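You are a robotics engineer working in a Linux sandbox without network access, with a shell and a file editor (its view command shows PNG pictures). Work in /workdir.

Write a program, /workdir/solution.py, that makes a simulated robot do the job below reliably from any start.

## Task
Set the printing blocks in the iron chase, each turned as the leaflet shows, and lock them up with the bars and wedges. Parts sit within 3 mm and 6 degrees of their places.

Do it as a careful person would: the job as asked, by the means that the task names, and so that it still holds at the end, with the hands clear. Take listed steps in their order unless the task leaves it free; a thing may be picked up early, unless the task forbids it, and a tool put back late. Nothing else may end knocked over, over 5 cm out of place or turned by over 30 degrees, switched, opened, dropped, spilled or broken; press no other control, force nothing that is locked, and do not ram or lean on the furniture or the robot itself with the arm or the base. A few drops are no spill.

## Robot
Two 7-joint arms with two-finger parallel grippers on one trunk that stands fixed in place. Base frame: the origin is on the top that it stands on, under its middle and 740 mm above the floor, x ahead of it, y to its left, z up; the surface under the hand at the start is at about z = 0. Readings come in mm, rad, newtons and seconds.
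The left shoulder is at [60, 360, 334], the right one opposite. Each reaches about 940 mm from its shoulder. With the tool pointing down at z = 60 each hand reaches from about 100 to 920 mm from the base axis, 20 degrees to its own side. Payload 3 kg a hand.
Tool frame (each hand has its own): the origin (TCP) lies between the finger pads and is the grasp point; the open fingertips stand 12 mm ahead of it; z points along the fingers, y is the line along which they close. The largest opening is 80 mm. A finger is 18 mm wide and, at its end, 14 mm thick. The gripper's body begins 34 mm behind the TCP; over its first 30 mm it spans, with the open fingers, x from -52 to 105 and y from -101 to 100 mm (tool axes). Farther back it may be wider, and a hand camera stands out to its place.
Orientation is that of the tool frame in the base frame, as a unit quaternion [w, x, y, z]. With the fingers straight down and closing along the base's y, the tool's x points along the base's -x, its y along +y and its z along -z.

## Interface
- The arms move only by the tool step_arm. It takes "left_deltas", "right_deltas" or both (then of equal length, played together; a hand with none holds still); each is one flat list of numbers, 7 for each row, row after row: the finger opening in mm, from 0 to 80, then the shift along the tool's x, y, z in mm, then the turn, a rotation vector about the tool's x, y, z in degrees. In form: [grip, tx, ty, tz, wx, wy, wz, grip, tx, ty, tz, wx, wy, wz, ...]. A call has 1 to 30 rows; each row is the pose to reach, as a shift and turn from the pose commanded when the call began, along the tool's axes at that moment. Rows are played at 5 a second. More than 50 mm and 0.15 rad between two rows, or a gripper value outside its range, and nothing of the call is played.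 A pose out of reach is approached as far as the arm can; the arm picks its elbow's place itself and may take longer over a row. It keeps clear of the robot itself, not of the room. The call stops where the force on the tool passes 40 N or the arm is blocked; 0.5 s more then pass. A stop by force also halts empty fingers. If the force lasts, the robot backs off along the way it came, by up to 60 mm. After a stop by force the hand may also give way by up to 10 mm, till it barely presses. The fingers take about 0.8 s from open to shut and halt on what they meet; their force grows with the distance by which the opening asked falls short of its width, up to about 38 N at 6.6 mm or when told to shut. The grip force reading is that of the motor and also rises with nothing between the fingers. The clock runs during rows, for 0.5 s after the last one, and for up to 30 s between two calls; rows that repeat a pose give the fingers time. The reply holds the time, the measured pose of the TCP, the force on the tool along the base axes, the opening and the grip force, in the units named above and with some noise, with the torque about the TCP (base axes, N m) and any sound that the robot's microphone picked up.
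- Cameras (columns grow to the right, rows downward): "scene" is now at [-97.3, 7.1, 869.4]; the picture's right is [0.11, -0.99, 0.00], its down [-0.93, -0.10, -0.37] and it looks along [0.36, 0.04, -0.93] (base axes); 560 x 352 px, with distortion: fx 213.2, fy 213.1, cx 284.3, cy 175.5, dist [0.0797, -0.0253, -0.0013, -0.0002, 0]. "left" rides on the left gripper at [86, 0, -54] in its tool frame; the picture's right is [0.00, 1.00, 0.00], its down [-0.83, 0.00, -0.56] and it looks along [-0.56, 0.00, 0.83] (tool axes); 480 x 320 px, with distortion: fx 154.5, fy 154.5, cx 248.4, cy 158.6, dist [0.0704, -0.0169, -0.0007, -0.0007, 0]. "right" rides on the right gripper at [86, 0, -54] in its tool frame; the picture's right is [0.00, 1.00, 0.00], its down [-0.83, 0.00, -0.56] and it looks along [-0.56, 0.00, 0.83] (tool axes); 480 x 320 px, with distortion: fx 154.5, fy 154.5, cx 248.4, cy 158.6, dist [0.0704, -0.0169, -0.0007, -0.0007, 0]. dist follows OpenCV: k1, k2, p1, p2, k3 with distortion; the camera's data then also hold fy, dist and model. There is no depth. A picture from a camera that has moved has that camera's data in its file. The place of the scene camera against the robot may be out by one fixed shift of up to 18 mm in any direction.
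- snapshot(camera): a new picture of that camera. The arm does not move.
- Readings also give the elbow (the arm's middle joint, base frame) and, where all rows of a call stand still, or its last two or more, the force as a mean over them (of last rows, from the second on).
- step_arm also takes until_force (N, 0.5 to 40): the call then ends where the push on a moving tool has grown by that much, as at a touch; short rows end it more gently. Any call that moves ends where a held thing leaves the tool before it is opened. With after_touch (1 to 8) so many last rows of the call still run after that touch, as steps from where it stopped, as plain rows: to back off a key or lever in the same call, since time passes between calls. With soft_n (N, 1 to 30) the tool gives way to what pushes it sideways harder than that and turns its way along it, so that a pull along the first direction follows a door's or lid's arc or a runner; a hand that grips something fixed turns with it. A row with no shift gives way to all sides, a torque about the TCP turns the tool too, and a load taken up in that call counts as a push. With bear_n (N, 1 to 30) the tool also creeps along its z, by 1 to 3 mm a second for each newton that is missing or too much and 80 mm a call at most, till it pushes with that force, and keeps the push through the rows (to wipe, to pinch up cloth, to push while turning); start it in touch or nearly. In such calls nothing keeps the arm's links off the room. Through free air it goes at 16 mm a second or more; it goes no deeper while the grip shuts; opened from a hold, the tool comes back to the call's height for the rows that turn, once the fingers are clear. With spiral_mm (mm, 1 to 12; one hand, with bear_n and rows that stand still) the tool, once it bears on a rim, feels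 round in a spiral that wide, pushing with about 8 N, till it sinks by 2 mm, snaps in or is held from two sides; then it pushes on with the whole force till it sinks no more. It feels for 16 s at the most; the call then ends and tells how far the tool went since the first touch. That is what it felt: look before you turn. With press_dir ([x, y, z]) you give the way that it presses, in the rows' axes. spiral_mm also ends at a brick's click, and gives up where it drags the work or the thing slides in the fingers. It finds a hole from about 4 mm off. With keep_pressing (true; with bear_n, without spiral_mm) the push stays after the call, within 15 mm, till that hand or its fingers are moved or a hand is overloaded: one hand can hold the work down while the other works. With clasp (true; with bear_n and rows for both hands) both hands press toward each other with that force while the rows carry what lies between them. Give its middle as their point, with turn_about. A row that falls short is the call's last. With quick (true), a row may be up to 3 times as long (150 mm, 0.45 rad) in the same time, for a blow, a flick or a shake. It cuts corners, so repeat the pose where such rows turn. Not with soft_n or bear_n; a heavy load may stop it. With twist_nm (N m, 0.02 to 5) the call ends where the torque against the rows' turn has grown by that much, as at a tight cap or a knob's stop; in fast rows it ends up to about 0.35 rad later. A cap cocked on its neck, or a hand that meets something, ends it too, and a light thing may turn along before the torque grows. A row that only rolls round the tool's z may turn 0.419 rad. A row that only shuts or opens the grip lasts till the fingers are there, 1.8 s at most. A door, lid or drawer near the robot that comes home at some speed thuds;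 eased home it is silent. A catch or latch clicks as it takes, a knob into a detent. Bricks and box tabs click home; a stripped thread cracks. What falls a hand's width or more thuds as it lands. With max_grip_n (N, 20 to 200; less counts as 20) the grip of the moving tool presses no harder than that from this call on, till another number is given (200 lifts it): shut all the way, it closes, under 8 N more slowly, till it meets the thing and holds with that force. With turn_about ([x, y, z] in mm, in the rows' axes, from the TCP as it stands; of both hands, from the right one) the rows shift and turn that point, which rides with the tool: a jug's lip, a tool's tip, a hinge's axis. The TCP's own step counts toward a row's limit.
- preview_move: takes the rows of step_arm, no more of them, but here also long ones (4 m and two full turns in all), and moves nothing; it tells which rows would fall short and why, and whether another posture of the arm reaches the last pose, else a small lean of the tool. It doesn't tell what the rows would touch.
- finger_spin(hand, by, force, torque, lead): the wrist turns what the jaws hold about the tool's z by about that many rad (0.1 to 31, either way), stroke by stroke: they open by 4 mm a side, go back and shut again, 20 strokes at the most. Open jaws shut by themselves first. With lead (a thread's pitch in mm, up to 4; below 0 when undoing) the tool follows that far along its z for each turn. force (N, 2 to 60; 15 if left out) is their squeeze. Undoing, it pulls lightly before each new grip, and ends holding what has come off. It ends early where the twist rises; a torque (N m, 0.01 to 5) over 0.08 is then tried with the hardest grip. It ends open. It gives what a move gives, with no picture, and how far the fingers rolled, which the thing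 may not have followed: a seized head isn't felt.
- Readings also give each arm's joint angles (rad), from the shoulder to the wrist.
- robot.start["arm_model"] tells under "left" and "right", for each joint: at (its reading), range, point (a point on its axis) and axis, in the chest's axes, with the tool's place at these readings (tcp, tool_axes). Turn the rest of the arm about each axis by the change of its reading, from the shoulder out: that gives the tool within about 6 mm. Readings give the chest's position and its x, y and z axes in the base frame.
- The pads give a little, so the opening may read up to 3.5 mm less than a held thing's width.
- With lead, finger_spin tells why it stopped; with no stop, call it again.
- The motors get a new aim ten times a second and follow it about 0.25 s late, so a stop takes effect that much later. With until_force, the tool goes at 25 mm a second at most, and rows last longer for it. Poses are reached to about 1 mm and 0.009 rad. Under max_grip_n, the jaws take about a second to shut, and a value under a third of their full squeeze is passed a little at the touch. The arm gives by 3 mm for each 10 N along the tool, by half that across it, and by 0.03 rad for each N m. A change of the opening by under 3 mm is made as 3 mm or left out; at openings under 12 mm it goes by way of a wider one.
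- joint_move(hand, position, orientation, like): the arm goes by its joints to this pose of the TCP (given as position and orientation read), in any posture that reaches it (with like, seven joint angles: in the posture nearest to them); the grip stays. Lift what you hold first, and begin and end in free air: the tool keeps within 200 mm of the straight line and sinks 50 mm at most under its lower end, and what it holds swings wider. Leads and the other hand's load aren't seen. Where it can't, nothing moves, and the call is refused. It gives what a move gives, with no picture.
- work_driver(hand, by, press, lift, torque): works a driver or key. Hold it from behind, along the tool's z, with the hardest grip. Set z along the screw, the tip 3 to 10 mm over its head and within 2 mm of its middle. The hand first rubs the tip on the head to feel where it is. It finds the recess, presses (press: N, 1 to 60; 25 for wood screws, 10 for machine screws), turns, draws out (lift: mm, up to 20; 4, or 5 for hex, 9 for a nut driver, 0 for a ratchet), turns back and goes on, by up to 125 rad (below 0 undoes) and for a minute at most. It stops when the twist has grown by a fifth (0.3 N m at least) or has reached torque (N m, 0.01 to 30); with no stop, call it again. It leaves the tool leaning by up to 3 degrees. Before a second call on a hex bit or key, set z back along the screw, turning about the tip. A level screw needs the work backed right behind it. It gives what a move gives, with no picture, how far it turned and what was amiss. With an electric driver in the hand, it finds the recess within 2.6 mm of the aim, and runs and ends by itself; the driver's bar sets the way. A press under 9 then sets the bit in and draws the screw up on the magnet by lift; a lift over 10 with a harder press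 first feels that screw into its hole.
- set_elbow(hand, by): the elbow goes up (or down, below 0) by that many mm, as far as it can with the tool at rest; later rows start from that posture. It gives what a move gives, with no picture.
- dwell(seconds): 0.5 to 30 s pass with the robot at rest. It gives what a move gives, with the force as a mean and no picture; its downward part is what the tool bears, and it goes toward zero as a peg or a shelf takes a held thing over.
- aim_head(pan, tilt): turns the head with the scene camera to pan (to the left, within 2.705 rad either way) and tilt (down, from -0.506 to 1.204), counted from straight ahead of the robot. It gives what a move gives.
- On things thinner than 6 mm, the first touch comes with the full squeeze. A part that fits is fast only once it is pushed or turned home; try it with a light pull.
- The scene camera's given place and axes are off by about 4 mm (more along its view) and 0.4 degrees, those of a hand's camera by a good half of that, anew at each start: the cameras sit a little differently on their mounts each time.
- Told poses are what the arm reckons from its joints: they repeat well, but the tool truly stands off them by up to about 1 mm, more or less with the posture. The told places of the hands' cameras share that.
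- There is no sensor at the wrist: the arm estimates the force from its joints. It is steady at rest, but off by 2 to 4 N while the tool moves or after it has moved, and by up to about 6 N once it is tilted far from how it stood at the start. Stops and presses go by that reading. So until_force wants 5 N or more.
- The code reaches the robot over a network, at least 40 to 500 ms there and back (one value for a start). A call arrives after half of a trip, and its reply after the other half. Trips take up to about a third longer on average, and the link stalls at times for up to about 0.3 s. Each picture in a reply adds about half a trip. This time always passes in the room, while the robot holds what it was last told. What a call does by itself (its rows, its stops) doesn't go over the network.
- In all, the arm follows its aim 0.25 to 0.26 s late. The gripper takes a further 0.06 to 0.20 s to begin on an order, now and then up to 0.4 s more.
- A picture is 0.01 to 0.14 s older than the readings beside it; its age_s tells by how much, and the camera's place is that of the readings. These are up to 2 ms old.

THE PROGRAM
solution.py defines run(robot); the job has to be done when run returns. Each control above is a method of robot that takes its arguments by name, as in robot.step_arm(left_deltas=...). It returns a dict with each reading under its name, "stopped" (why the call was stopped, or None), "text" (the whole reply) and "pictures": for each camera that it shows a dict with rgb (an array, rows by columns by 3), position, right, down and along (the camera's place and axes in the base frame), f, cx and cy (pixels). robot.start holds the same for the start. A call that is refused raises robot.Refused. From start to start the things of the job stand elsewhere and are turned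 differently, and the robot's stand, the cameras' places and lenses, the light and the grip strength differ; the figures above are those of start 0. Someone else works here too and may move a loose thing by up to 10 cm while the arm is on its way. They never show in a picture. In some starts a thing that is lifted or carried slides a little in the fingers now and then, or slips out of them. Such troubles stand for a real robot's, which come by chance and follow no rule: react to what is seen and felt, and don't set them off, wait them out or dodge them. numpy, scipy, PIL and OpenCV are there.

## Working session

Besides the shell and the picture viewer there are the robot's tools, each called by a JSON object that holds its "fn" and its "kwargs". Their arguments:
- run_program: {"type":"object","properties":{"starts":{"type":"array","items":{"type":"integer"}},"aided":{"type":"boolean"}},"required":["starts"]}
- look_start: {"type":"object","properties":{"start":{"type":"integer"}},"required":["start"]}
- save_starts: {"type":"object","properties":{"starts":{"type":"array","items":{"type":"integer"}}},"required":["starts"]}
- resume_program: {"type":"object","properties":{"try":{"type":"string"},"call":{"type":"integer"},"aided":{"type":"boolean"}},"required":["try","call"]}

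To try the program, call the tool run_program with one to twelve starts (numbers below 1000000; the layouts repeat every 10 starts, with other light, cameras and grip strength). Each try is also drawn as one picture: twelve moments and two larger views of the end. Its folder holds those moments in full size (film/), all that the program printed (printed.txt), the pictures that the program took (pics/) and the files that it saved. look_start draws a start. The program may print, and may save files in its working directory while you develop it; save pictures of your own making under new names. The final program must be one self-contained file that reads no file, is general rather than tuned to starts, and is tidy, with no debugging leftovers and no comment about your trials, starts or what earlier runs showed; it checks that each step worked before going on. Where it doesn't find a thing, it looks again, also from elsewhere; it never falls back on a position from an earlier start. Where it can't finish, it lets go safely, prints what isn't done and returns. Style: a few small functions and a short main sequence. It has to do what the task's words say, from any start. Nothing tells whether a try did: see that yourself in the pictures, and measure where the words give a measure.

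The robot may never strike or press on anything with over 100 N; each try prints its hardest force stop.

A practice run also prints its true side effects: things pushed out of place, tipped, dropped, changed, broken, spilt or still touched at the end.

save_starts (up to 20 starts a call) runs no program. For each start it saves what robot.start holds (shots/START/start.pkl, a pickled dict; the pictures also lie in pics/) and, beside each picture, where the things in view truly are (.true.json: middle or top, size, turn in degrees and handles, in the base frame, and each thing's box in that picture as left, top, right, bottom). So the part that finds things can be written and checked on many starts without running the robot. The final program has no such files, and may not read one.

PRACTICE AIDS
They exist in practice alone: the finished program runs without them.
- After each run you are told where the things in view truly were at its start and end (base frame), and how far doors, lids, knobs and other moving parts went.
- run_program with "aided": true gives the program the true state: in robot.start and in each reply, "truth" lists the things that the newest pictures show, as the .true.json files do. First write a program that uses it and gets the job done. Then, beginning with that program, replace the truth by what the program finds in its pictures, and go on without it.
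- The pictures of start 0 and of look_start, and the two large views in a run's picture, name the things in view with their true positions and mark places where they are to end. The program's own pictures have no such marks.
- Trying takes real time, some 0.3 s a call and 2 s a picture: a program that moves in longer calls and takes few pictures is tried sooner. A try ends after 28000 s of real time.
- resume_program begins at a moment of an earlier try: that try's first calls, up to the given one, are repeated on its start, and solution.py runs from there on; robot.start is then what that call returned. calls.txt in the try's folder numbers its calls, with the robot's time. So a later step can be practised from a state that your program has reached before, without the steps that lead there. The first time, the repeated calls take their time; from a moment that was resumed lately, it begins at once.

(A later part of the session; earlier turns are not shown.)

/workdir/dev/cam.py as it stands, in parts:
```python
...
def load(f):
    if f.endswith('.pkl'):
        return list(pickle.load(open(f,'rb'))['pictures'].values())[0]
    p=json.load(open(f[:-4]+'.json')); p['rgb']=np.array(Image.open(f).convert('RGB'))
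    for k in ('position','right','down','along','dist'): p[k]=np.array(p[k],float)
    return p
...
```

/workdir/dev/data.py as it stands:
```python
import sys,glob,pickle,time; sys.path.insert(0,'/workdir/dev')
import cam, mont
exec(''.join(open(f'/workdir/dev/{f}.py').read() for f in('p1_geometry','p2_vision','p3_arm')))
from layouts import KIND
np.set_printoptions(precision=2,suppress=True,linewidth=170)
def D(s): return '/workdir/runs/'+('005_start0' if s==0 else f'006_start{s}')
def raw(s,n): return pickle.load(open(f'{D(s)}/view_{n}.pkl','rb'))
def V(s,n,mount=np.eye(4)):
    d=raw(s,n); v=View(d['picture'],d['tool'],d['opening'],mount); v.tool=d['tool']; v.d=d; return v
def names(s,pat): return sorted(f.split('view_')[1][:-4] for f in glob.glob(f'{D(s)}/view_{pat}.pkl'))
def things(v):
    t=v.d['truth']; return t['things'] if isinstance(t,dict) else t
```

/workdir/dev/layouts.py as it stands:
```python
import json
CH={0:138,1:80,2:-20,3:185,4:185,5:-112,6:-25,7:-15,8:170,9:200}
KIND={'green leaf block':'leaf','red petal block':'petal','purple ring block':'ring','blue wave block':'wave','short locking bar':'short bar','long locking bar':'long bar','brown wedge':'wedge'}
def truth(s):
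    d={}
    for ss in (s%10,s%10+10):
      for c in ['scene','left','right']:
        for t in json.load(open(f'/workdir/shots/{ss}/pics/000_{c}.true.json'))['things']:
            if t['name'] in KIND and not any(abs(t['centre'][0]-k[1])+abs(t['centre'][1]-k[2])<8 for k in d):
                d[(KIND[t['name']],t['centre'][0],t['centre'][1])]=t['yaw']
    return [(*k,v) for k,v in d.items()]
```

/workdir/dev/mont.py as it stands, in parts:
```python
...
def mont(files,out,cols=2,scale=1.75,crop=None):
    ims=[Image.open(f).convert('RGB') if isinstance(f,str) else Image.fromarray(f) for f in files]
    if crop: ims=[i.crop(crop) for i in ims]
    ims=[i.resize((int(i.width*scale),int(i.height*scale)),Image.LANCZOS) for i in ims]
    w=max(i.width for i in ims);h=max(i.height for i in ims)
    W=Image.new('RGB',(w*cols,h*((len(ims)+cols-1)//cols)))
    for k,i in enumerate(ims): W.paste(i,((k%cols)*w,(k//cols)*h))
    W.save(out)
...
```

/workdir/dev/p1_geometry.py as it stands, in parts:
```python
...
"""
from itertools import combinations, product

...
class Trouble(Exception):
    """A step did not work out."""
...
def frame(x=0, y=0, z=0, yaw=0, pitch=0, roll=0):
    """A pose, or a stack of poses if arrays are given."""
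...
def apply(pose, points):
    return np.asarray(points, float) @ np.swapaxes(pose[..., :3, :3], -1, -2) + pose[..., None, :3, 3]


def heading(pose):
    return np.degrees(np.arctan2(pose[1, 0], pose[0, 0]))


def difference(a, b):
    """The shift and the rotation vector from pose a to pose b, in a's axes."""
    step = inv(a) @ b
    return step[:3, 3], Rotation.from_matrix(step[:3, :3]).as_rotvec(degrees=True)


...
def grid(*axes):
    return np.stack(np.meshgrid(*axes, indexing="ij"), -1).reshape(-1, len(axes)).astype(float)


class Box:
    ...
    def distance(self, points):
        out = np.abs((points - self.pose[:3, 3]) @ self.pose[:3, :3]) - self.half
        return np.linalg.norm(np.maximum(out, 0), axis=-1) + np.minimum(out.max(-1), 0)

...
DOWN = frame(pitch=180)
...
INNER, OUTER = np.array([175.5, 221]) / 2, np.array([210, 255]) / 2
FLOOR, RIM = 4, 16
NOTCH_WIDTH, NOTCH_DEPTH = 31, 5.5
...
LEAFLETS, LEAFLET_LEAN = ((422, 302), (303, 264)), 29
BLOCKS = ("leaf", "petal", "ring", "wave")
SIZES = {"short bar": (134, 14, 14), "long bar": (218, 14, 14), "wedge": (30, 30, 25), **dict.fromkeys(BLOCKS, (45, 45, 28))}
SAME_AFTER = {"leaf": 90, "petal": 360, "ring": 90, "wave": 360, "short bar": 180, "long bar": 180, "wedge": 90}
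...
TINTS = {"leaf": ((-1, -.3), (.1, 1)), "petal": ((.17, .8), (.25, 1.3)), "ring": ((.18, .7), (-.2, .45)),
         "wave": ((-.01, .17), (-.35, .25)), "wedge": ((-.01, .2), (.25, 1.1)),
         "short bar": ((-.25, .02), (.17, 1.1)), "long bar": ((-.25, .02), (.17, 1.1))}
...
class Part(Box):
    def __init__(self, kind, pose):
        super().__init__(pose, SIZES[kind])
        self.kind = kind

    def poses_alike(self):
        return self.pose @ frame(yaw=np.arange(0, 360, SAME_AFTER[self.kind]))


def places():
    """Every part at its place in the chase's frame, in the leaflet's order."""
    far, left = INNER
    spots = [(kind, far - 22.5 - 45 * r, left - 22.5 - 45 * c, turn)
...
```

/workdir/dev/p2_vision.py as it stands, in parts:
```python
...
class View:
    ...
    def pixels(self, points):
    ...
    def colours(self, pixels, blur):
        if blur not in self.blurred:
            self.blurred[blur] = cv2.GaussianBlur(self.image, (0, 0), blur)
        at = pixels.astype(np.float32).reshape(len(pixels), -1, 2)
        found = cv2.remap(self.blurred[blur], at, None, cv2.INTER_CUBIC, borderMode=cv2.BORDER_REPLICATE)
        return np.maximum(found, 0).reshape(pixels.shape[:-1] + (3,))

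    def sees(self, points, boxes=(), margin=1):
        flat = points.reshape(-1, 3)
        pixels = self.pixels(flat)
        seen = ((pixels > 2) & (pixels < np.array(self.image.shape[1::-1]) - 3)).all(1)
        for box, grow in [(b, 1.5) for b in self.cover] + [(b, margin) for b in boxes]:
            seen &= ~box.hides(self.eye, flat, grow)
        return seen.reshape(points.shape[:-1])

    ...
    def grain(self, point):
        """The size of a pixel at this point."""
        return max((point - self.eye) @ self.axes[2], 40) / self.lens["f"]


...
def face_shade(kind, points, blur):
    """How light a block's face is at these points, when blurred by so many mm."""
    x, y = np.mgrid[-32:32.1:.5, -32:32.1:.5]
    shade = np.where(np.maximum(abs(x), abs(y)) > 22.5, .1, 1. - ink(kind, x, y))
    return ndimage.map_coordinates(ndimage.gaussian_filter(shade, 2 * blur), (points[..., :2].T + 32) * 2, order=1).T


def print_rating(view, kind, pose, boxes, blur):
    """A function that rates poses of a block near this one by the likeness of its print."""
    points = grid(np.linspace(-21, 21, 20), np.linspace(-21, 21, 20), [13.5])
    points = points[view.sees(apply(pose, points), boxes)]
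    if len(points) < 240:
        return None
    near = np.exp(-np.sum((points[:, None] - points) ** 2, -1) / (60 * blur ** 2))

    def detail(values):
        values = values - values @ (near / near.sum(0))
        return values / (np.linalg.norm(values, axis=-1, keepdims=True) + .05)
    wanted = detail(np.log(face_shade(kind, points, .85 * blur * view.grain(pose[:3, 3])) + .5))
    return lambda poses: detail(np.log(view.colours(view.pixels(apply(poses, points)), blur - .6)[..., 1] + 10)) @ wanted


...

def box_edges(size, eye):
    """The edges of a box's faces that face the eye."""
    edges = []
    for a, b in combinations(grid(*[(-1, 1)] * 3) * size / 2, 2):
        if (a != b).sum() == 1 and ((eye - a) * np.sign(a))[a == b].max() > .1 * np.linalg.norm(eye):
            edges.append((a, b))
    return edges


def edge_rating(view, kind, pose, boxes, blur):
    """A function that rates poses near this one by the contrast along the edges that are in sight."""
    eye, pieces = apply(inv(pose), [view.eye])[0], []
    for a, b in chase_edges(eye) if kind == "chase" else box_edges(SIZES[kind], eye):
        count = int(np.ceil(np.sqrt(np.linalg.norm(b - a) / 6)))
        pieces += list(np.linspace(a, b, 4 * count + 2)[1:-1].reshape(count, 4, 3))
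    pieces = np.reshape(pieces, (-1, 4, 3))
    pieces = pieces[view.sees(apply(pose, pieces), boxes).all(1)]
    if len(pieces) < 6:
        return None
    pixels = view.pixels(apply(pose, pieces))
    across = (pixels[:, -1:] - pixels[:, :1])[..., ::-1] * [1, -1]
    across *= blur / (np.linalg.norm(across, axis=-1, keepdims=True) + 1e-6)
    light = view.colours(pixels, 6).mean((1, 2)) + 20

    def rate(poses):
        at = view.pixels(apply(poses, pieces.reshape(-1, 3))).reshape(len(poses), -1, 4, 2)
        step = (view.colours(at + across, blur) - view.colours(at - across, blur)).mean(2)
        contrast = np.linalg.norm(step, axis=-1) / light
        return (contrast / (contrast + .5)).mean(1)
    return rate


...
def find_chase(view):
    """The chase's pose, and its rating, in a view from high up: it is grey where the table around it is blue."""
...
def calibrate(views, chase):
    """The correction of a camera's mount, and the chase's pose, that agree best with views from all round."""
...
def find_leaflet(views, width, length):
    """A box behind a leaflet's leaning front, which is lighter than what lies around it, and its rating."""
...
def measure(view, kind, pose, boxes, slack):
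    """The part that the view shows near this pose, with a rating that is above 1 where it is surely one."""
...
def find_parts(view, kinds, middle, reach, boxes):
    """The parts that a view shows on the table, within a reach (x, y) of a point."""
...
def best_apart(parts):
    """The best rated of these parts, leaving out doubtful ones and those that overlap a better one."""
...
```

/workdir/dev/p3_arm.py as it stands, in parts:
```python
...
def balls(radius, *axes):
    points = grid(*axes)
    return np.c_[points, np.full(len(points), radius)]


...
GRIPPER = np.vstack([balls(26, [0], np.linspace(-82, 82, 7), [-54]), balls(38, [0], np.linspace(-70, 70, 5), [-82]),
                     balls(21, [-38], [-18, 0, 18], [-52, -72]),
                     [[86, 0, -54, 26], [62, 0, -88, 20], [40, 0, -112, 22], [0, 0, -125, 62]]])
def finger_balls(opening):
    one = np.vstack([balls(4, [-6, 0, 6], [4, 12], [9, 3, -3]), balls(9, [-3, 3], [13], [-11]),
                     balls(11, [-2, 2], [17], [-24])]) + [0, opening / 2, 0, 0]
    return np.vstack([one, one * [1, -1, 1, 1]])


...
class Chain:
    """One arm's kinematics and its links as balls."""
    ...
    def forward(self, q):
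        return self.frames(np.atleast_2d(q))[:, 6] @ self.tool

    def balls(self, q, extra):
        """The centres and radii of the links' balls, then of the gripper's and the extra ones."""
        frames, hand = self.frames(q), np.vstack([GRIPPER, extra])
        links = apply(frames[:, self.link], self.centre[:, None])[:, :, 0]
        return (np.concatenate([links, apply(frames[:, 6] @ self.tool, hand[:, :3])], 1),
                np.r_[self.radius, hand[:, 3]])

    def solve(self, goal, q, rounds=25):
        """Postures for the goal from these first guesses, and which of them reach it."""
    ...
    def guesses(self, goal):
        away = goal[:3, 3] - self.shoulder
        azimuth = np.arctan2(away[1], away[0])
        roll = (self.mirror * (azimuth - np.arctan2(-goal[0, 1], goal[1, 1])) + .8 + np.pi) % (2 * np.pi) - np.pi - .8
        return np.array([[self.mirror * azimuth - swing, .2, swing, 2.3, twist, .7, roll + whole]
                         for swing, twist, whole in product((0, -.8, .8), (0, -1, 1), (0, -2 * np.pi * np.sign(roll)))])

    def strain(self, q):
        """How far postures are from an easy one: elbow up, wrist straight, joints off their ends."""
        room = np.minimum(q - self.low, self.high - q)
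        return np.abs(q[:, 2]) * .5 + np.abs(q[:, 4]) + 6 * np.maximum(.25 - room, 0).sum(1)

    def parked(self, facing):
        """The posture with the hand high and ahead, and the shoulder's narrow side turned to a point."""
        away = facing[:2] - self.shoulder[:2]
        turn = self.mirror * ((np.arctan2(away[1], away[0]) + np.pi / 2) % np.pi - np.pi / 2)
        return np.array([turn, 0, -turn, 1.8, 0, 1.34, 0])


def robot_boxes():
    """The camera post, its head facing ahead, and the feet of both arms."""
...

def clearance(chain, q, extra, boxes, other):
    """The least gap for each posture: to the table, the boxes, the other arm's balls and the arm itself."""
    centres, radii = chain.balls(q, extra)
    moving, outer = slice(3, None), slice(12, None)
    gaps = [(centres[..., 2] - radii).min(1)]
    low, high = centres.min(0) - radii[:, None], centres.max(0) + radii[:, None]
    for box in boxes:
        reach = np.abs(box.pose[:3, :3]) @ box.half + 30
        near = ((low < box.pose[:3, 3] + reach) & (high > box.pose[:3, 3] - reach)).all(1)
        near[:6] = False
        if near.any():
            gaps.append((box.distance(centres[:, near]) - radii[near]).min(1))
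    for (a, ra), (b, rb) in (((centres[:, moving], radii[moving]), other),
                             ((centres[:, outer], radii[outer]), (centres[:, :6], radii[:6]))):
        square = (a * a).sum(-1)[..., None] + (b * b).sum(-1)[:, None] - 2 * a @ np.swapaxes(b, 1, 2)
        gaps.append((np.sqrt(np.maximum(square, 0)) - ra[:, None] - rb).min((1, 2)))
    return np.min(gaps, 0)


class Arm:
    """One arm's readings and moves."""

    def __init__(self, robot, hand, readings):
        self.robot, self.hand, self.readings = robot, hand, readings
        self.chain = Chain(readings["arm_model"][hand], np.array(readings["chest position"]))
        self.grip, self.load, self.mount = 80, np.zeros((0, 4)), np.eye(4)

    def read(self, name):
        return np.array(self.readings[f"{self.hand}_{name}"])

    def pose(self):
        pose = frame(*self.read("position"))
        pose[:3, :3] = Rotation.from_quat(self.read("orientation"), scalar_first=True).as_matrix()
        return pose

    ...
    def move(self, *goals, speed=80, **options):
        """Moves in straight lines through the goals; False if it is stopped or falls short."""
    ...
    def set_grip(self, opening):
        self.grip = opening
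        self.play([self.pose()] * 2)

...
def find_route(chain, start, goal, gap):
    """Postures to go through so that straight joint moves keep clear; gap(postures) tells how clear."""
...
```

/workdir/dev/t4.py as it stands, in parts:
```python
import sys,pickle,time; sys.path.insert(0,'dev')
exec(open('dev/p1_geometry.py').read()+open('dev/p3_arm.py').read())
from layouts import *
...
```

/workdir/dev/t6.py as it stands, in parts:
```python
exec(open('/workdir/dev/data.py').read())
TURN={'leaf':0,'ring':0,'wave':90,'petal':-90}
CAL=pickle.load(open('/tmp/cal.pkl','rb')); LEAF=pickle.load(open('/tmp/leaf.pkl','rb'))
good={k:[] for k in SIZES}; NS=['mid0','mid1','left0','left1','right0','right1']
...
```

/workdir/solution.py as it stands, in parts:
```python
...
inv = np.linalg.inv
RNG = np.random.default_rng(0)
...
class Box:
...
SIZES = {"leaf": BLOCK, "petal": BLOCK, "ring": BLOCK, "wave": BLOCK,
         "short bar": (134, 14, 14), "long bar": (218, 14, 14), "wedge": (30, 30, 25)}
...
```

```bash
cd /workdir; cat > dev/t7.py <<'E'
exec(open('/workdir/dev/data.py').read())
TURN={'leaf':0,'ring':0,'wave':90,'petal':-90}
CAL=pickle.load(open('/tmp/cal.pkl','rb')); E={}
for s in range(10):
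    for n in names(s,'h*'):
        h=n.split('_')[1]
        if (s,h) not in CAL: continue
        v=V(s,n,CAL[s,h][0]); k=KIND[n.split('_',2)[2].replace('_',' ')]
        c=[t for t in things(v) if KIND.get(t['name'])==k and np.hypot(*(t['centre'][:2]-v.tool[:2,3]))<15]
        if not c: continue
        t=c[0]; P=frame(*t['centre'][:2],SIZES[k][2]/2,t['yaw']+TURN.get(k,0))
        others=[Part(KIND[u['name']],frame(*u['centre'],u['yaw'])) for u in things(v) if u is not t and u['name'] in KIND]
        if n.startswith('held'):
            P[2,3]=t['centre'][2]
            p=measure(v,k,P,(),(3,3,2,3,0,0)); G=inv(v.tool)@p.pose
            print('held',s,h,k,G[:3,3],'%.2f r %.2f'%((heading(G)+45)%90-45,p.rating),'truth',(inv(v.tool)@P)[:3,3])
        else:
            p=measure(v,k,P@frame(*RNG.uniform(-5,5,2),0,RNG.uniform(-8,8)*(.3 if 'bar' in k else 1)),others,(8,8,0,12 if 'bar' not in k else 4,0,0))
            d=v.tool[:3,:3].T@(p.pose[:3,3]-P[:3,3]); e=(d[0],d[1],heading(inv(P)@p.pose),p.rating); E.setdefault(k,[]).append(e)
            if np.hypot(*d[:2])>1.8 or abs(e[2])>1.5 or e[3]<1.1: print('hover',s,n,np.array(e))
for k,e in E.items(): print(k,len(e),np.mean(e,0),np.std(e,0),np.min(e,0)[3].round(2))
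E
python dev/t7.py
```

```text
hover 0 hover_left_short_locking_bar [-2.51  0.09 -0.19  2.17]
hover 0 hover_right_blue_wave_block [ 2.   -0.96  0.36  1.3 ]
hover 0 hover_right_brown_wedge [ 1.33 -1.4   1.28  1.32]
held 1 right petal [-3.13  0.24 17.  ] -0.37 r 1.36 truth [-0.22  0.2  14.3 ]
held 3 right wave [-1.19 -0.46 16.15] -0.60 r 1.27 truth [ 0.57 -0.1  14.2 ]
held 3 right petal [-2.07 -0.24 16.63] 0.17 r 1.28 truth [ 0.7   0.43 14.  ]
hover 3 hover_right_brown_wedge [ 1.99 -0.51  0.74  1.78]
hover 3 hover_right_red_petal_block [ 2.01 -0.58  0.22  1.32]
held 4 right petal [-3.09  0.79 16.55] 1.16 r 1.20 truth [-0.43  0.59 13.7 ]
held 5 right wedge [-10.01  -1.05  22.83] -1.71 r 1.50 truth [-0.83 -0.6  15.4 ]
hover 5 hover_right_brown_wedge [1.24 1.43 0.03 1.47]
held 6 right wedge [-8.49 -1.07 21.27] 0.27 r 1.65 truth [-0.03 -0.3  15.4 ]
held 7 left wave [-0.95  0.54 15.89] -0.48 r 1.28 truth [ 0.42  0.28 13.7 ]
hover 7 hover_left_blue_wave_block [ 2.21  0.68 -0.18  1.29]
hover 7 hover_left_purple_ring_block [ 1.57  1.11 -0.4   1.36]
held 8 right petal [-3.35 -0.19 17.34] -0.18 r 1.33 truth [ 0.57  0.14 13.9 ]
hover 8 hover_right_red_petal_block [ 1.68 -0.84 -0.21  1.3 ]
held 9 right wedge [-7.45 -0.77 20.81] 0.23 r 1.66 truth [-0.25  0.04 15.1 ]
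held 9 right leaf [-1.5  -0.22 15.24] -0.85 r 1.16 truth [ 0.91 -0.22 14.4 ]
held 9 right petal [-3.96 -0.84 16.48] 0.32 r 1.22 truth [ 0.19 -0.37 13.5 ]
wedge 6 [ 1.25 -0.27  0.43  1.43] [0.51 0.85 0.59 0.16] 1.32
ring 3 [ 0.95  0.54 -0.5   1.38] [0.52 0.51 0.22 0.02] 1.36
petal 9 [0.58 0.03 0.05 1.34] [0.83 0.92 0.41 0.02] 1.3
short bar 1 [-2.51  0.09 -0.19  2.17] [0. 0. 0. 0.] 2.17
wave 4 [ 1.51 -0.09  0.03  1.28] [0.73 0.8  0.2  0.02] 1.25
leaf 2 [ 0.41 -0.86  0.08  1.37] [0.2  0.44 0.18 0.03] 1.34
```

```bash
cd /workdir; cat > /tmp/m.py <<'E'
exec(open('/workdir/dev/data.py').read())
CAL=pickle.load(open('/tmp/cal.pkl','rb')); ims=[]
def draw(v,k,P,im,col,o,Z):
    for a,b in box_edges(SIZES[k],apply(inv(P),[v.eye])[0]):
        for p in (v.pixels(apply(P,np.linspace(a,b,9)))-o+.5)*Z-.5: cv2.circle(im,p.round().astype(int),1,col,-1)
for s,n in [(5,'held_right_brown_wedge'),(6,'held_right_brown_wedge'),(9,'held_right_brown_wedge'),(9,'held_right_red_petal_block'),(7,'held_left_blue_wave_block'),(3,'held_right_blue_wave_block')]:
    h=n.split('_')[1]; v=V(s,n,CAL[s,h][0]); k=KIND[n.split('_',2)[2].replace('_',' ')]
    t=[t for t in things(v) if KIND.get(t['name'])==k and np.hypot(*(t['centre'][:2]-v.tool[:2,3]))<15][0]
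    o=np.array([178,160]); Z=4
    im=cv2.resize(v.lens['rgb'][160:280,178:318],None,fx=Z,fy=Z,interpolation=cv2.INTER_CUBIC); im=(255*(im/255)**.6).astype(np.uint8)
    draw(v,k,frame(*t['centre'],t['yaw'])@frame(z=-.5*(k=='wedge')),im,(0,255,255),o,Z); ims.append(im)
mont.mont(ims,'v/a.png',3,1)
E
python /tmp/m.py
```

```text
(no output)
```

View /workdir/v/a.png

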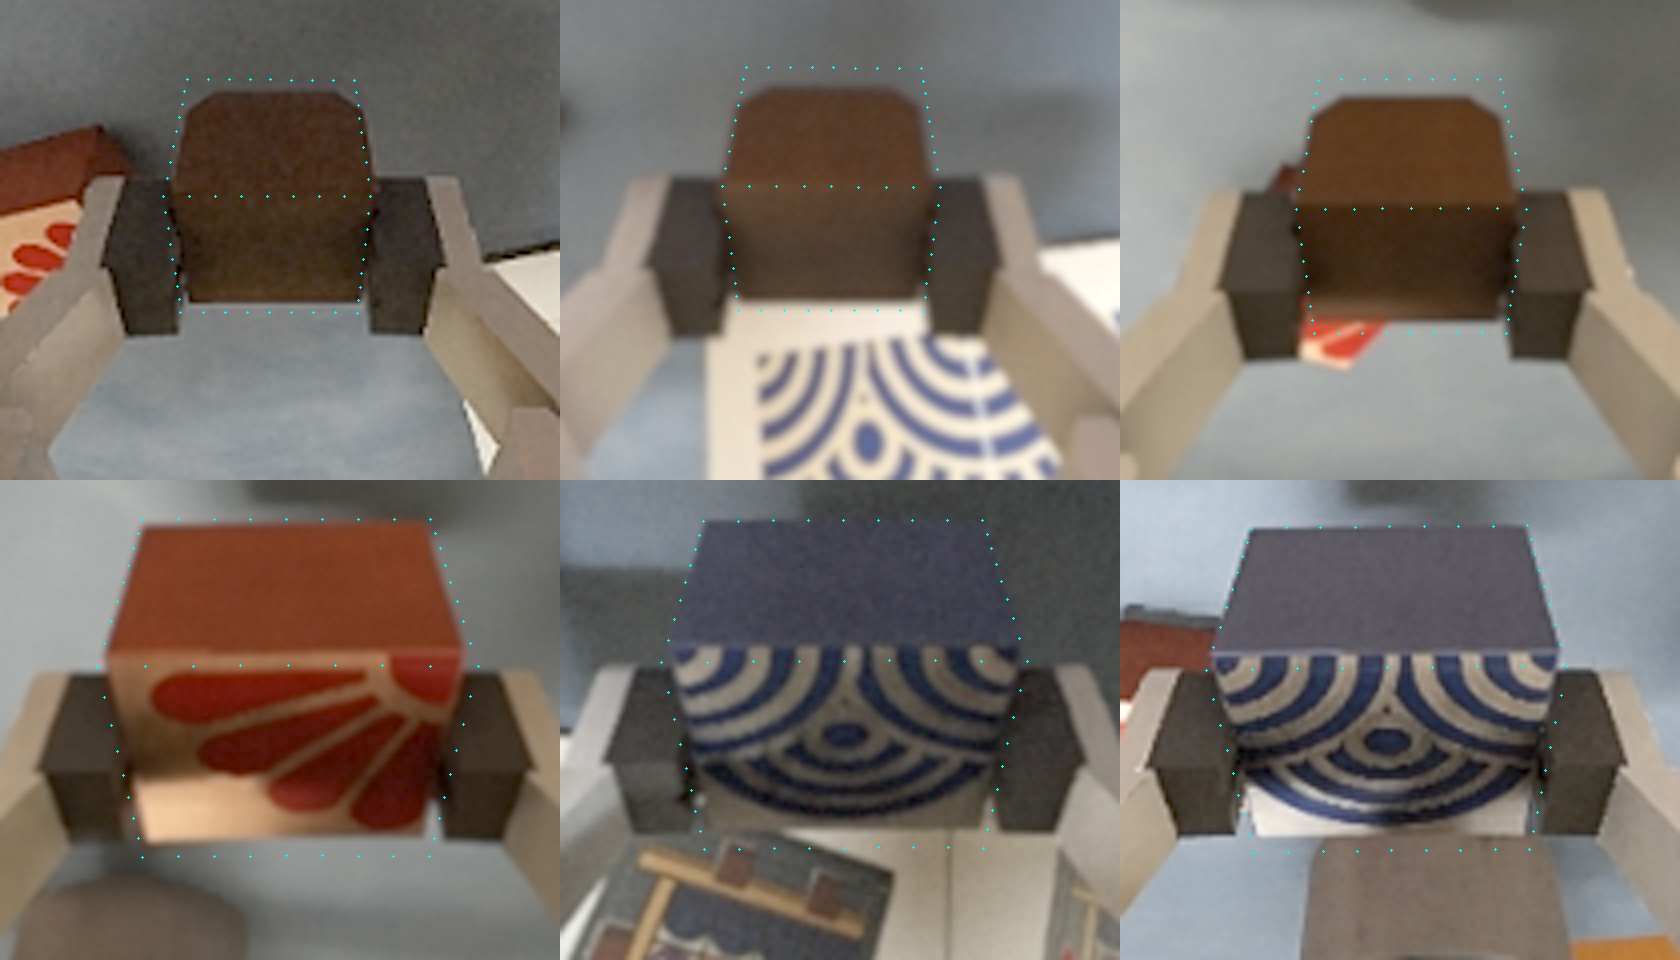

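```bash
cd /workdir; cat > /tmp/m.py <<'E'
exec(open('/workdir/dev/data.py').read())
CAL=pickle.load(open('/tmp/cal.pkl','rb')); L=[]
for s in range(10):
    for n in names(s,'[ch]*'):
        h=raw(s,n)['hand']
        if (s,h) not in CAL: continue
        v=V(s,n,CAL[s,h][0])
        for t in things(v):
            if t['name']=='brown wedge' and t['centre'][2]<14:
                P=frame(*t['centre'][:2],12.5,t['yaw']); c=apply(P,grid([-15,15],[-15,15],[-12.5,12.5]))
                if v.sees(c).all():
                    e=v.eye-P[:3,3]; px=v.pixels(c); L.append((cv2.contourArea(cv2.convexHull(px.astype(np.float32))),s,n,P,np.degrees(np.arctan2(np.hypot(*e[:2]),e[2]))))
L.sort(key=lambda e:-e[0]); ims=[]
for a,s,n,P,ang in L[:8]:
    h=raw(s,n)['hand']; v=V(s,n,CAL[s,h][0]); print(s,n,int(a**.5),int(ang))
    z=P[:3,3]-v.eye; z/=np.linalg.norm(z); x=np.cross(z,[0,0,1]); x/=np.linalg.norm(x); y=np.cross(z,x)
    g=grid(np.arange(-30,30,.15),np.arange(-30,30,.15)).reshape(400,400,2); pts=P[:3,3]+g[...,:1]*y+g[...,1:]*x
    im=(255*np.clip(v.colours(v.pixels(pts),.1)/255,0,1)**.6).astype(np.uint8)
    for a,b in box_edges(SIZES['wedge'],apply(inv(P),[v.eye])[0]):
        d=apply(P,np.linspace(a,b,7))-v.eye; d=d/(d@z)[:,None]*np.linalg.norm(P[:3,3]-v.eye)
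        for p in np.c_[d@x,d@y]/.15+200: cv2.circle(im,p.round().astype(int),1,(0,255,255),-1)
    ims.append(im)
mont.mont(ims,'v/a.png',4,1)
E
python /tmp/m.py
```

```text
6 cal_left0 60 41
4 cal_right0 59 39
0 hover_left_purple_ring_block 59 44
0 cal_left1 57 40
0 cal_right0 47 44
6 cal_right1 46 48
0 cal_right1 45 51
4 cal_right2 43 52
```

View /workdir/v/a.png

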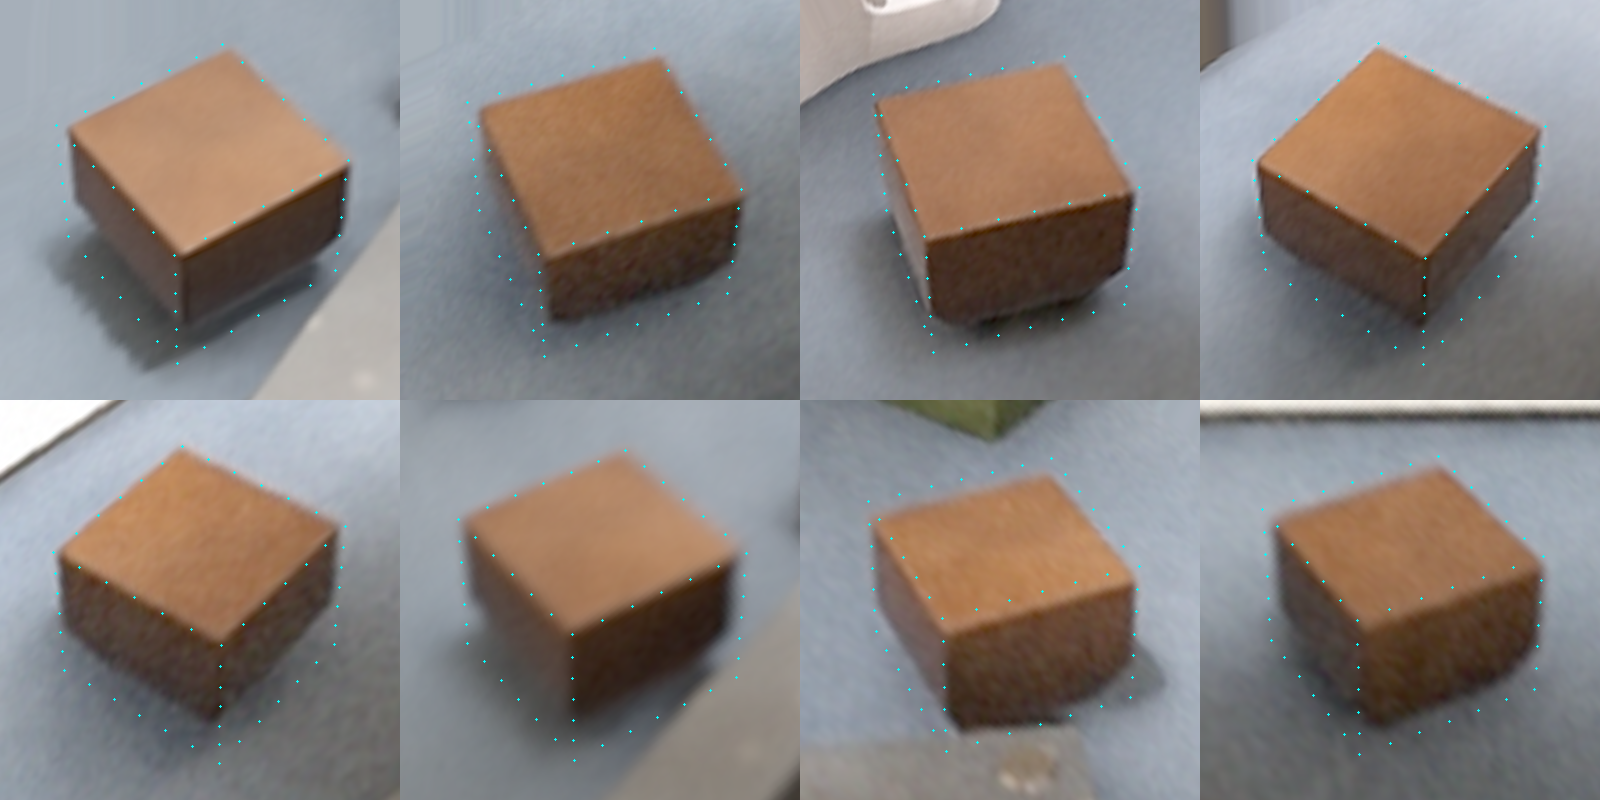

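```bash
cd /workdir; cat > /tmp/m.py <<'E'
exec(open('/workdir/dev/data.py').read())
from scipy.optimize import minimize
CAL=pickle.load(open('/tmp/cal.pkl','rb')); TURN={'leaf':0,'ring':0,'wave':90,'petal':-90}; L=[]
for s in range(10):
    for n in names(s,'[ch]*'):
        h=raw(s,n)['hand']
        if (s,h) not in CAL: continue
        v=V(s,n,CAL[s,h][0])
        for t in things(v):
            k=KIND.get(t['name'])
            if not k: continue
            z=t['centre'][2]; held=z>20
            if not held: z=SIZES[k][2]/2
            else: z=v.tool[2,3]-(15.5 if k=='wedge' else 14)
            P=frame(*t['centre'][:2],z,t['yaw']+TURN.get(k,0))
            if (np.hypot(*(P[:2,3]-v.tool[:2,3]))<(110 if k in BLOCKS else 200)) and v.sees(apply(P,grid([-.7,.7],[-.7,.7],[1])*SIZES[k]/2)).all(): L.append((k,v,P,held))
print({k:sum(e[0]==k for e in L) for k in SIZES})
old=box_edges
for kinds,p0 in ((('wedge',),[29,29,24.5,8]),(('short bar',),[134,14,14,0]),(('long bar',),[218,14,14,0])):
    S=[e for e in L if e[0] in kinds]; H=SIZES[kinds[0]][2]
    def cost(p):
        globals()['box_edges']=lambda size,eye:[(a+[0,0,(p[2]+p[3]-H)/2],b+[0,0,(p[2]+p[3]-H)/2]) for a,b in old((p[0],p[1],p[2]-p[3]),eye)]
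        out=[]
        for k,v,P,held in S:
            r=edge_rating(v,k,P,(),1.)
            if r: out.append(r(P@frame(*grid([-.7,0,.7],[-.7,0,.7]).T)).max())
        return -np.mean(out)
    r=minimize(cost,p0,method='Nelder-Mead',options=dict(initial_simplex=np.vstack([p0,p0+np.eye(4)]),maxfev=100)); print(kinds,r.x,r.fun)
pts=grid(np.linspace(-20,20,24),np.linspace(-20,20,24),[0])
for kind in BLOCKS:
    S=[e for e in L if e[0]==kind]; W=[face_shade(kind,pts,.8*v.grain(P[:3,3])) for k,v,P,h in S]
    def cost(p):
        out=[]
        for (k,v,P,held),w in zip(S,W):
            g=np.log(v.colours(v.pixels(apply(P@frame(*grid([-.4,.4],[-.4,.4]).T),pts*p[0]/45+[p[2],p[3],p[1]-14])),.4)[...,1]+10); out.append(max(np.corrcoef(a,w)[0,1] for a in g))
        return -np.mean(out)
    p0=np.array([44,26.5,0,0]); r=minimize(cost,p0,method='Nelder-Mead',options=dict(initial_simplex=np.vstack([p0,p0+np.eye(4)*.7]),maxfev=120)); print(kind,r.x,r.fun)
E
timeout 550 python /tmp/m.py
```

```text
{'short bar': 14, 'long bar': 2, 'wedge': 37, 'leaf': 3, 'petal': 18, 'ring': 3, 'wave': 14}
('wedge',) [29.34 29.47 23.53  4.4 ] -0.46181926131248474
('short bar',) [133.67  14.06  11.89  -0.68] -0.4730370342731476
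('long bar',) [217.95  13.6   11.83  -0.9 ] -0.44434207677841187
leaf [43.96 27.25 -0.37  0.59] -0.7915964221472374
petal [43.51 26.38  0.04 -0.06] -0.9013381188942032
ring [44.54 26.47 -0.52  0.09] -0.8751388094919806
wave [44.26 26.18 -0.07 -0.35] -0.8605822358823164
```

```bash
cd /workdir; cat > /tmp/m.py <<'E'
exec(open('/workdir/dev/data.py').read())
mont.mont([raw(9,'left0')['picture']['rgb'],raw(4,'left0')['picture']['rgb'],raw(8,'left0')['picture']['rgb']],'v/a.png',3,1.2)
print(names(8,'*'))
st=pickle.load(open('shots/8/start.pkl','rb')); ch={h:Chain(st['arm_model'][h],np.array(st['chest position'])) for h in('left','right')}
for n in names(8,'*left*'): print(n,raw(8,n)['q'],raw(8,n)['tool'][:3,3])
mid=np.array([305,0,0]); rest=ch['right'].balls(ch['right'].parked(mid)[None],finger_balls(80))
boxes=robot_boxes() + [Box(frame(640, 0, 135), (300, 1600, 270)), Box(frame(800, 0, 500), (100, 3000, 1000)),Box(frame(300,932,500),(2000,100,1000)),Box(frame(300,0,15),(800,1600,30))]
gap=lambda q:clearance(ch['left'],q,finger_balls(80),boxes,rest)
for n in names(8,'hover_left*'):
    q=raw(8,n)['q']; t=time.time(); r=[find_route(ch['left'],q,ch['left'].parked(mid),gap) for _ in range(5)]; print(n,gap(q[None]),[x if x is None else len(x) for x in r],time.time()-t)
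E
python /tmp/m.py
```

```text
['cal_right0', 'cal_right1', 'cal_right2', 'cal_right3', 'held_right_red_petal_block', 'hover_left_long_locking_bar', 'hover_right_red_petal_block', 'left0', 'left1', 'mid0', 'mid1', 'right0', 'right1']
hover_left_long_locking_bar [-0.16  0.11 -0.1   2.92  0.1   0.11  1.21] [374.  453.7  59. ]
left0 [-0.4  -0.29 -0.    2.36 -0.22  1.62 -0.35] [349.9 532.5 330.2]
left1 [-0.56 -0.73 -0.01  2.74 -0.01  1.14 -0.56] [330.2 532.2 330.2]
hover_left_long_locking_bar [8.16] [None, None, None, None, None] 3.036928415298462
```

View /workdir/v/a.png

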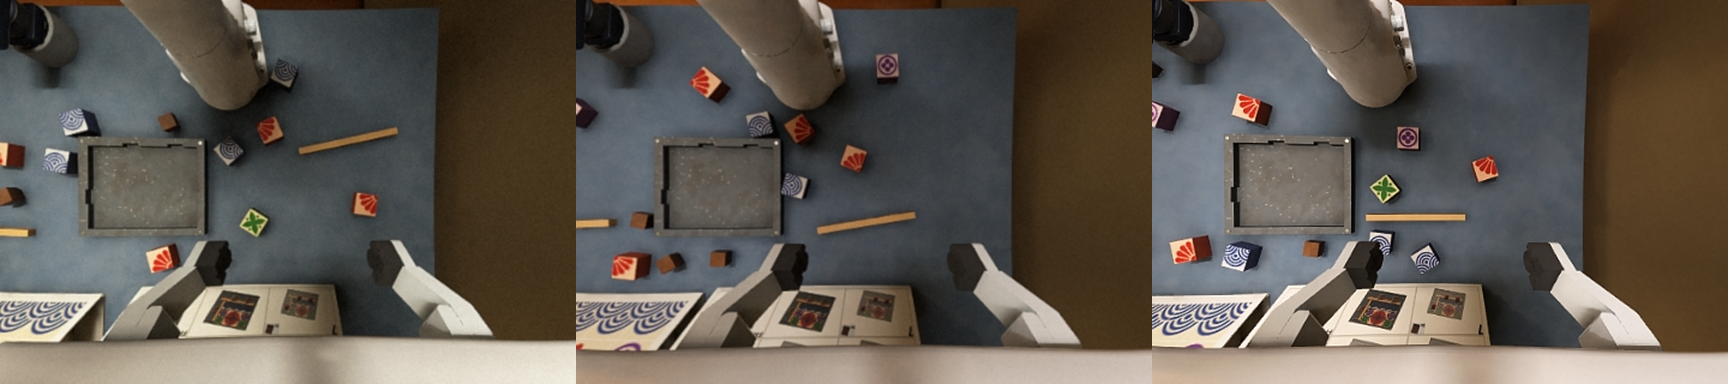

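```bash
cd /workdir; python - <<'E'
s=open('dev/p1_geometry.py').read()
s=s.replace('"wave": ((-.01, .17), (-.35, .25))','"wave": ((-.05, .17), (-.35, .35))')
s=s.replace("FLOOR, RIM = 4, 16","FLOOR, RIM = 5.4, 17.4")
s=s.replace('''    def poses_alike(self):
        return self.pose @ frame(yaw=np.arange(0, 360, SAME_AFTER[self.kind]))
''','''    def poses_alike(self):
        return self.pose @ frame(yaw=np.arange(0, 360, SAME_AFTER[self.kind]))

    def nearest_alike(self, pose):
        """Of the poses that look the same as this part's, the one that is turned least from the given one."""
        return max(self.poses_alike(), key=lambda alike: alike[:3, 0] @ pose[:3, 0])
''').replace("        self.kind = kind\n","        self.kind, self.rating = kind, 0\n")
open('dev/p1_geometry.py','w').write(s)
s=open('dev/p2_vision.py').read()
s=s.replace('''def box_edges(size, eye):
    """The edges of a box's faces that face the eye."""
    edges = []
    for a, b in combinations(grid(*[(-1, 1)] * 3) * size / 2, 2):
''','''def box_edges(kind, eye):
    """The edges of a part's faces that face the eye; a wedge's tapered foot is left out."""
    corners, edges = grid(*[(-1, 1)] * 3) * (np.array(SIZES[kind]) - .4) / 2, []
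    corners[::2, 2] += 5.5 * (kind == "wedge")
    for a, b in combinations(corners, 2):
''').replace("box_edges(SIZES[kind], eye)","box_edges(kind, eye)")
s=s.replace("face_shade(kind, points, .85","face_shade(kind, points * 1.02, .85")
open('dev/p2_vision.py','w').write(s)
s=open('dev/p3_arm.py').read()
a=s.index('def clearance'); b=s.index('class Arm:')
s=s[:a]+'''def room(centres, radii, boxes):
    """For each set of balls, the least gap to the table and the boxes."""
    gaps = [(centres[..., 2] - radii).min(1)]
    low, high = centres.min(0) - radii[:, None], centres.max(0) + radii[:, None]
    for box in boxes:
        reach = np.abs(box.pose[:3, :3]) @ box.half + 30
        near = ((low < box.pose[:3, 3] + reach) & (high > box.pose[:3, 3] - reach)).all(1)
        if near.any():
            gaps.append((box.distance(centres[:, near]) - radii[near]).min(1))
    return np.min(gaps, 0)


def clearance(chain, q, extra, boxes, other):
    """The least gap for each posture: to the table, the boxes, the other arm's balls and the arm itself."""
    centres, radii = chain.balls(q, extra)
    gaps = [room(centres[:, 6:], radii[6:], boxes)]
    for (a, ra), (b, rb) in (((centres[:, 3:], radii[3:]), other),
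                             ((centres[:, 12:], radii[12:]), (centres[:, :6], radii[:6]))):
        square = (a * a).sum(-1)[..., None] + (b * b).sum(-1)[:, None] - 2 * a @ np.swapaxes(b, 1, 2)
        gaps.append((np.sqrt(np.maximum(square, 0)) - ra[:, None] - rb).min((1, 2)))
    return np.min(gaps, 0)


'''+s[b:]
s=s.replace("self.grip, self.load, self.mount = 80, np.zeros((0, 4)), np.eye(4)","self.grip, self.mount, self.chase = 80, np.eye(4), None")
open('dev/p3_arm.py','w').write(s)
E
cat > dev/p4_cell.py <<'E'


# ---------------------------------------------------------------- the workplace

HOVER = 50
NO_LOAD = np.zeros((0, 4))


class Cell:
    """What is known of the workplace, and moves that keep clear of it."""

    def __init__(self, robot):
        self.robot, self.readings = robot, dict(robot.start)
        self.arms = [Arm(robot, hand, self.readings) for hand in ("left", "right")]
        self.chase, self.loose, self.laid, self.rim = frame(300), [], [], []
        self.fixed = robot_boxes() + [Box(frame(800, 0, 500), (100, 3000, 1000))]
        self.leaflets = [Box(frame(620, 0, 135), (280, 1600, 270))]

    def other(self, arm):
        return self.arms[arm is self.arms[0]]

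    def boxes(self, but=None):
        return self.fixed + self.leaflets + self.rim + [part for part in self.loose + self.laid if part is not but]

    def gap(self, arm, extra, boxes, rest):
        other = self.other(arm).chain.balls(rest[None], finger_balls(80))
        return lambda q: clearance(arm.chain, q, extra, boxes, other)

    def posture(self, arm, poses, extra, boxes):
        """The easiest posture at the first pose from which the arm gets clear through them all, or None."""
        poses, hand = np.array(poses), np.vstack([GRIPPER, extra])
        if room(apply(poses, hand[:, :3]), hand[:, 3], boxes).min() < 2.5:
            return None
        gap = self.gap(arm, extra, boxes, self.other(arm).chain.parked(poses[0][:3, 3]))
        q, good = arm.chain.solve(poses[0], arm.chain.guesses(poses[0]))
        first = q = q[good]
        for pose in poses:
            if len(q):
                q, good = arm.chain.solve(pose, q, 8)
                good &= gap(q) > 2.5
                first, q = first[good], q[good]
        return first[arm.chain.strain(first).argmin()] if len(q) else None

    def swing(self, arm, q, load=NO_LOAD):
        """Takes one arm to a posture, above all that may lie on the table."""
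        if np.abs(q - arm.read("joint angles")).max() < .02:
            return
        boxes = self.boxes() + [Box(frame(300, 0, 17), (900, 1800, 34))]
        extra = np.vstack([finger_balls(arm.read("opening")), load])
        gap = self.gap(arm, extra, boxes, self.other(arm).read("joint angles"))
        for _ in range(3):
            route = find_route(arm.chain, arm.read("joint angles"), q, gap)
            if route is not None and all(arm.swing(via) for via in route):
                return
        raise Trouble(f"the {arm.hand} arm finds no way")

    def travel(self, arm, q, load=NO_LOAD):
        """Parks the other arm and takes this one to a posture."""
        other = self.other(arm)
        self.swing(other, other.chain.parked(arm.chain.forward(q)[0, :3, 3]))
        self.swing(arm, q, load)

    def overview(self, y, tilt, turn=0):
        """A view from high above the table at this y, or None if no arm gets there."""
        pose = frame(340, y, 330, turn, tilt) @ DOWN
        for arm in self.arms[::1 if y > -100 else -1]:
            q = self.posture(arm, [pose], finger_balls(80), self.boxes())
            if q is not None:
                self.travel(arm, q)
                return arm.view()

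    def missing(self):
        return Counter(part.kind for part in places()) - Counter(part.kind for part in self.loose + self.laid)

    def take_in(self, view):
        """Brings the loose parts up to date from a view."""
        middle = np.clip(view.eye[1], self.chase[1, 3] - 200, self.chase[1, 3] + 200)
        kinds = {part.kind for part in self.loose} | set(self.missing())
        found = find_parts(view, kinds, (280, middle), (360, 400), self.fixed + self.leaflets + self.rim + self.laid)
        self.loose = best_apart(found + [part for part in self.loose if not gone(view, part, found, self.boxes(part))])

    def search(self, y):
        """Looks from one place after another, from near this y on, till no part is missing."""
        spots = [(self.chase[1, 3] + side, tilt, turn) for turn in (0, 35, -35)
                 for side in (0, 350, -350, 180, -180, 470, -470) for tilt in (34, 5)]
        for spot in sorted(spots, key=lambda spot: abs(spot[0] - y) + 20 * abs(spot[2])):
            if not self.missing():
                return
            view = self.overview(*spot)
            if view:
                self.take_in(view)


def gone(view, part, found, boxes):
    """Whether a view shows bare table where a part was, or the part is among the ones found."""
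    top = apply(part.pose, grid([-.6, 0, .6], [-.3, .3], [1]) * part.half)
    if view.sees(top, boxes + [other for other in found if other.distance(part.pose[:3, 3]) > 0]).all():
        return measure(view, part.kind, part.pose, boxes, (6, 6, 0, 5, 0, 0)).rating < .7
    return False


def find_the_chase(cell):
    for y, tilt in product((0, 180, -180), (34, 20)):
        view = cell.overview(y, tilt)
        chase, rating = find_chase(view) if view else (None, 0)
        if rating > .27:
            return chase
    raise Trouble("the chase is not to be seen")


def calibrate_arm(cell, arm):
    """Rolls the hand above the chase to learn how its camera sits and where the chase is for this arm."""
    away = cell.chase[:2, 3] - arm.chain.shoulder[:2]
    for shift in np.outer([0, 30, 60, -40, 90], away / np.linalg.norm(away)):
        poses = frame(*cell.chase[:2, 3] + shift, 115, np.arange(0, 360, 30)) @ DOWN
        q = next((q for q in (cell.posture(arm, [pose], finger_balls(80), cell.boxes()) for pose in poses) if q is not None), None)
        if q is None:
            continue
        views = []
        for q[6] in np.arange(-2, 2) * np.pi / 2:
            cell.travel(arm, q)
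            views.append(arm.view())
        mount, chase, rating = calibrate(views, cell.chase)
        if rating > .38:
            arm.mount, arm.chase, cell.chase = mount, chase, chase
            return
    raise Trouble(f"the {arm.hand} camera does not show the chase clearly")


def survey(cell):
    """Finds the chase, the leaflets and all parts, and calibrates both hand cameras."""
    for arm in cell.arms:
        arm.move(frame(z=max(400 - arm.pose()[2, 3], 1)) @ arm.pose(), speed=200)
    cell.readings.update(cell.robot.aim_head(pan=0, tilt=1.1))
    cell.chase = find_the_chase(cell)
    cell.fixed.append(Box(cell.chase @ frame(0, 760, 500), (2000, 100, 1000)))
    for arm in cell.arms:
        calibrate_arm(cell, arm)
    for side, (dx, dy) in product((-1, 1), np.eye(2)):
        middle, thick = side * (INNER + OUTER) / 2, OUTER - INNER
        size = (*np.where([dx, dy], thick, 2 * OUTER), RIM)
        cell.rim.append(Box(cell.chase @ frame(dx * middle[0], dy * middle[1], RIM / 2), size))
    spots = [(cell.chase[1, 3] + side, tilt) for side in (-350, 0, 350) for tilt in (34, 0)]
    views = [view for view in (cell.overview(*spot) for spot in spots) if view]
    leaflets = [find_leaflet([view for view in views if view.axes[2, 0] > .3], *size) for size in LEAFLETS]
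    if min(rating for _, rating in leaflets) > .2:
        cell.leaflets = [box for box, _ in leaflets]
    for view in views:
        cell.take_in(view)
    cell.search(cell.chase[1, 3])
E
sed -i 's/^from itertools import/from collections import Counter\nfrom itertools import/' dev/p1_geometry.py
cat > dev/touch.py <<'E'

import pickle,time
np.set_printoptions(precision=2,suppress=True,linewidth=150)
def run(robot):
    cell=Cell(robot); t=time.time(); survey(cell); print('survey',cell.readings['time'],time.time()-t,len(cell.loose),cell.missing())
    for a in cell.arms: print(a.hand,np.r_[difference(np.eye(4),a.mount)],a.chase[:2,3],heading(a.chase))
    for a in cell.arms:
        cell.travel(a,cell.posture(a,[a.chase@frame(40,-60,80)@DOWN],finger_balls(80),cell.boxes()))
        a.set_grip(0)
        spots=[('floor',0,0),('floor',50,-80),('rim',50,-119),('rim',96,-80)]
        spots+=[('table',x,y) for x,y in ((50,-155),(-20,-155),(130,-80),(130,0)) if min(p.distance(apply(a.chase,[[x,y,10]]))[0] for p in cell.loose)>25][:2]
        for name,x,y in spots:
            yaw=90 if y==-119 else 0; z0={'floor':5,'rim':17,'table':0}[name]
            P=lambda z:a.chase@frame(x,y,z+12,yaw*(1 if a.hand=='left' else -1))@DOWN
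            if not a.move(P(50),speed=150): print('short'); continue
            a.move(P(z0+4)); out=[]
            for dz in (4,-2,-4):
                a.move(P(z0+dz),speed=10); r=robot.dwell(seconds=.6); cell.readings.update(r); out.append((round(a.pose()[2,3]-12,2),float(a.read('contact_force')[2])))
            print(a.hand,name,x,y,np.array(out).ravel()); a.move(P(50))
        a.set_grip(80)
E
cat > dev/build.sh <<'E'
cd /workdir/dev; cat p1_geometry.py p2_vision.py p3_arm.py p4_cell.py "$@" > ../solution.py; python -m py_compile ../solution.py && wc -l ../solution.py
E
sh dev/build.sh touch.py
```

```text
799 ../solution.py
```

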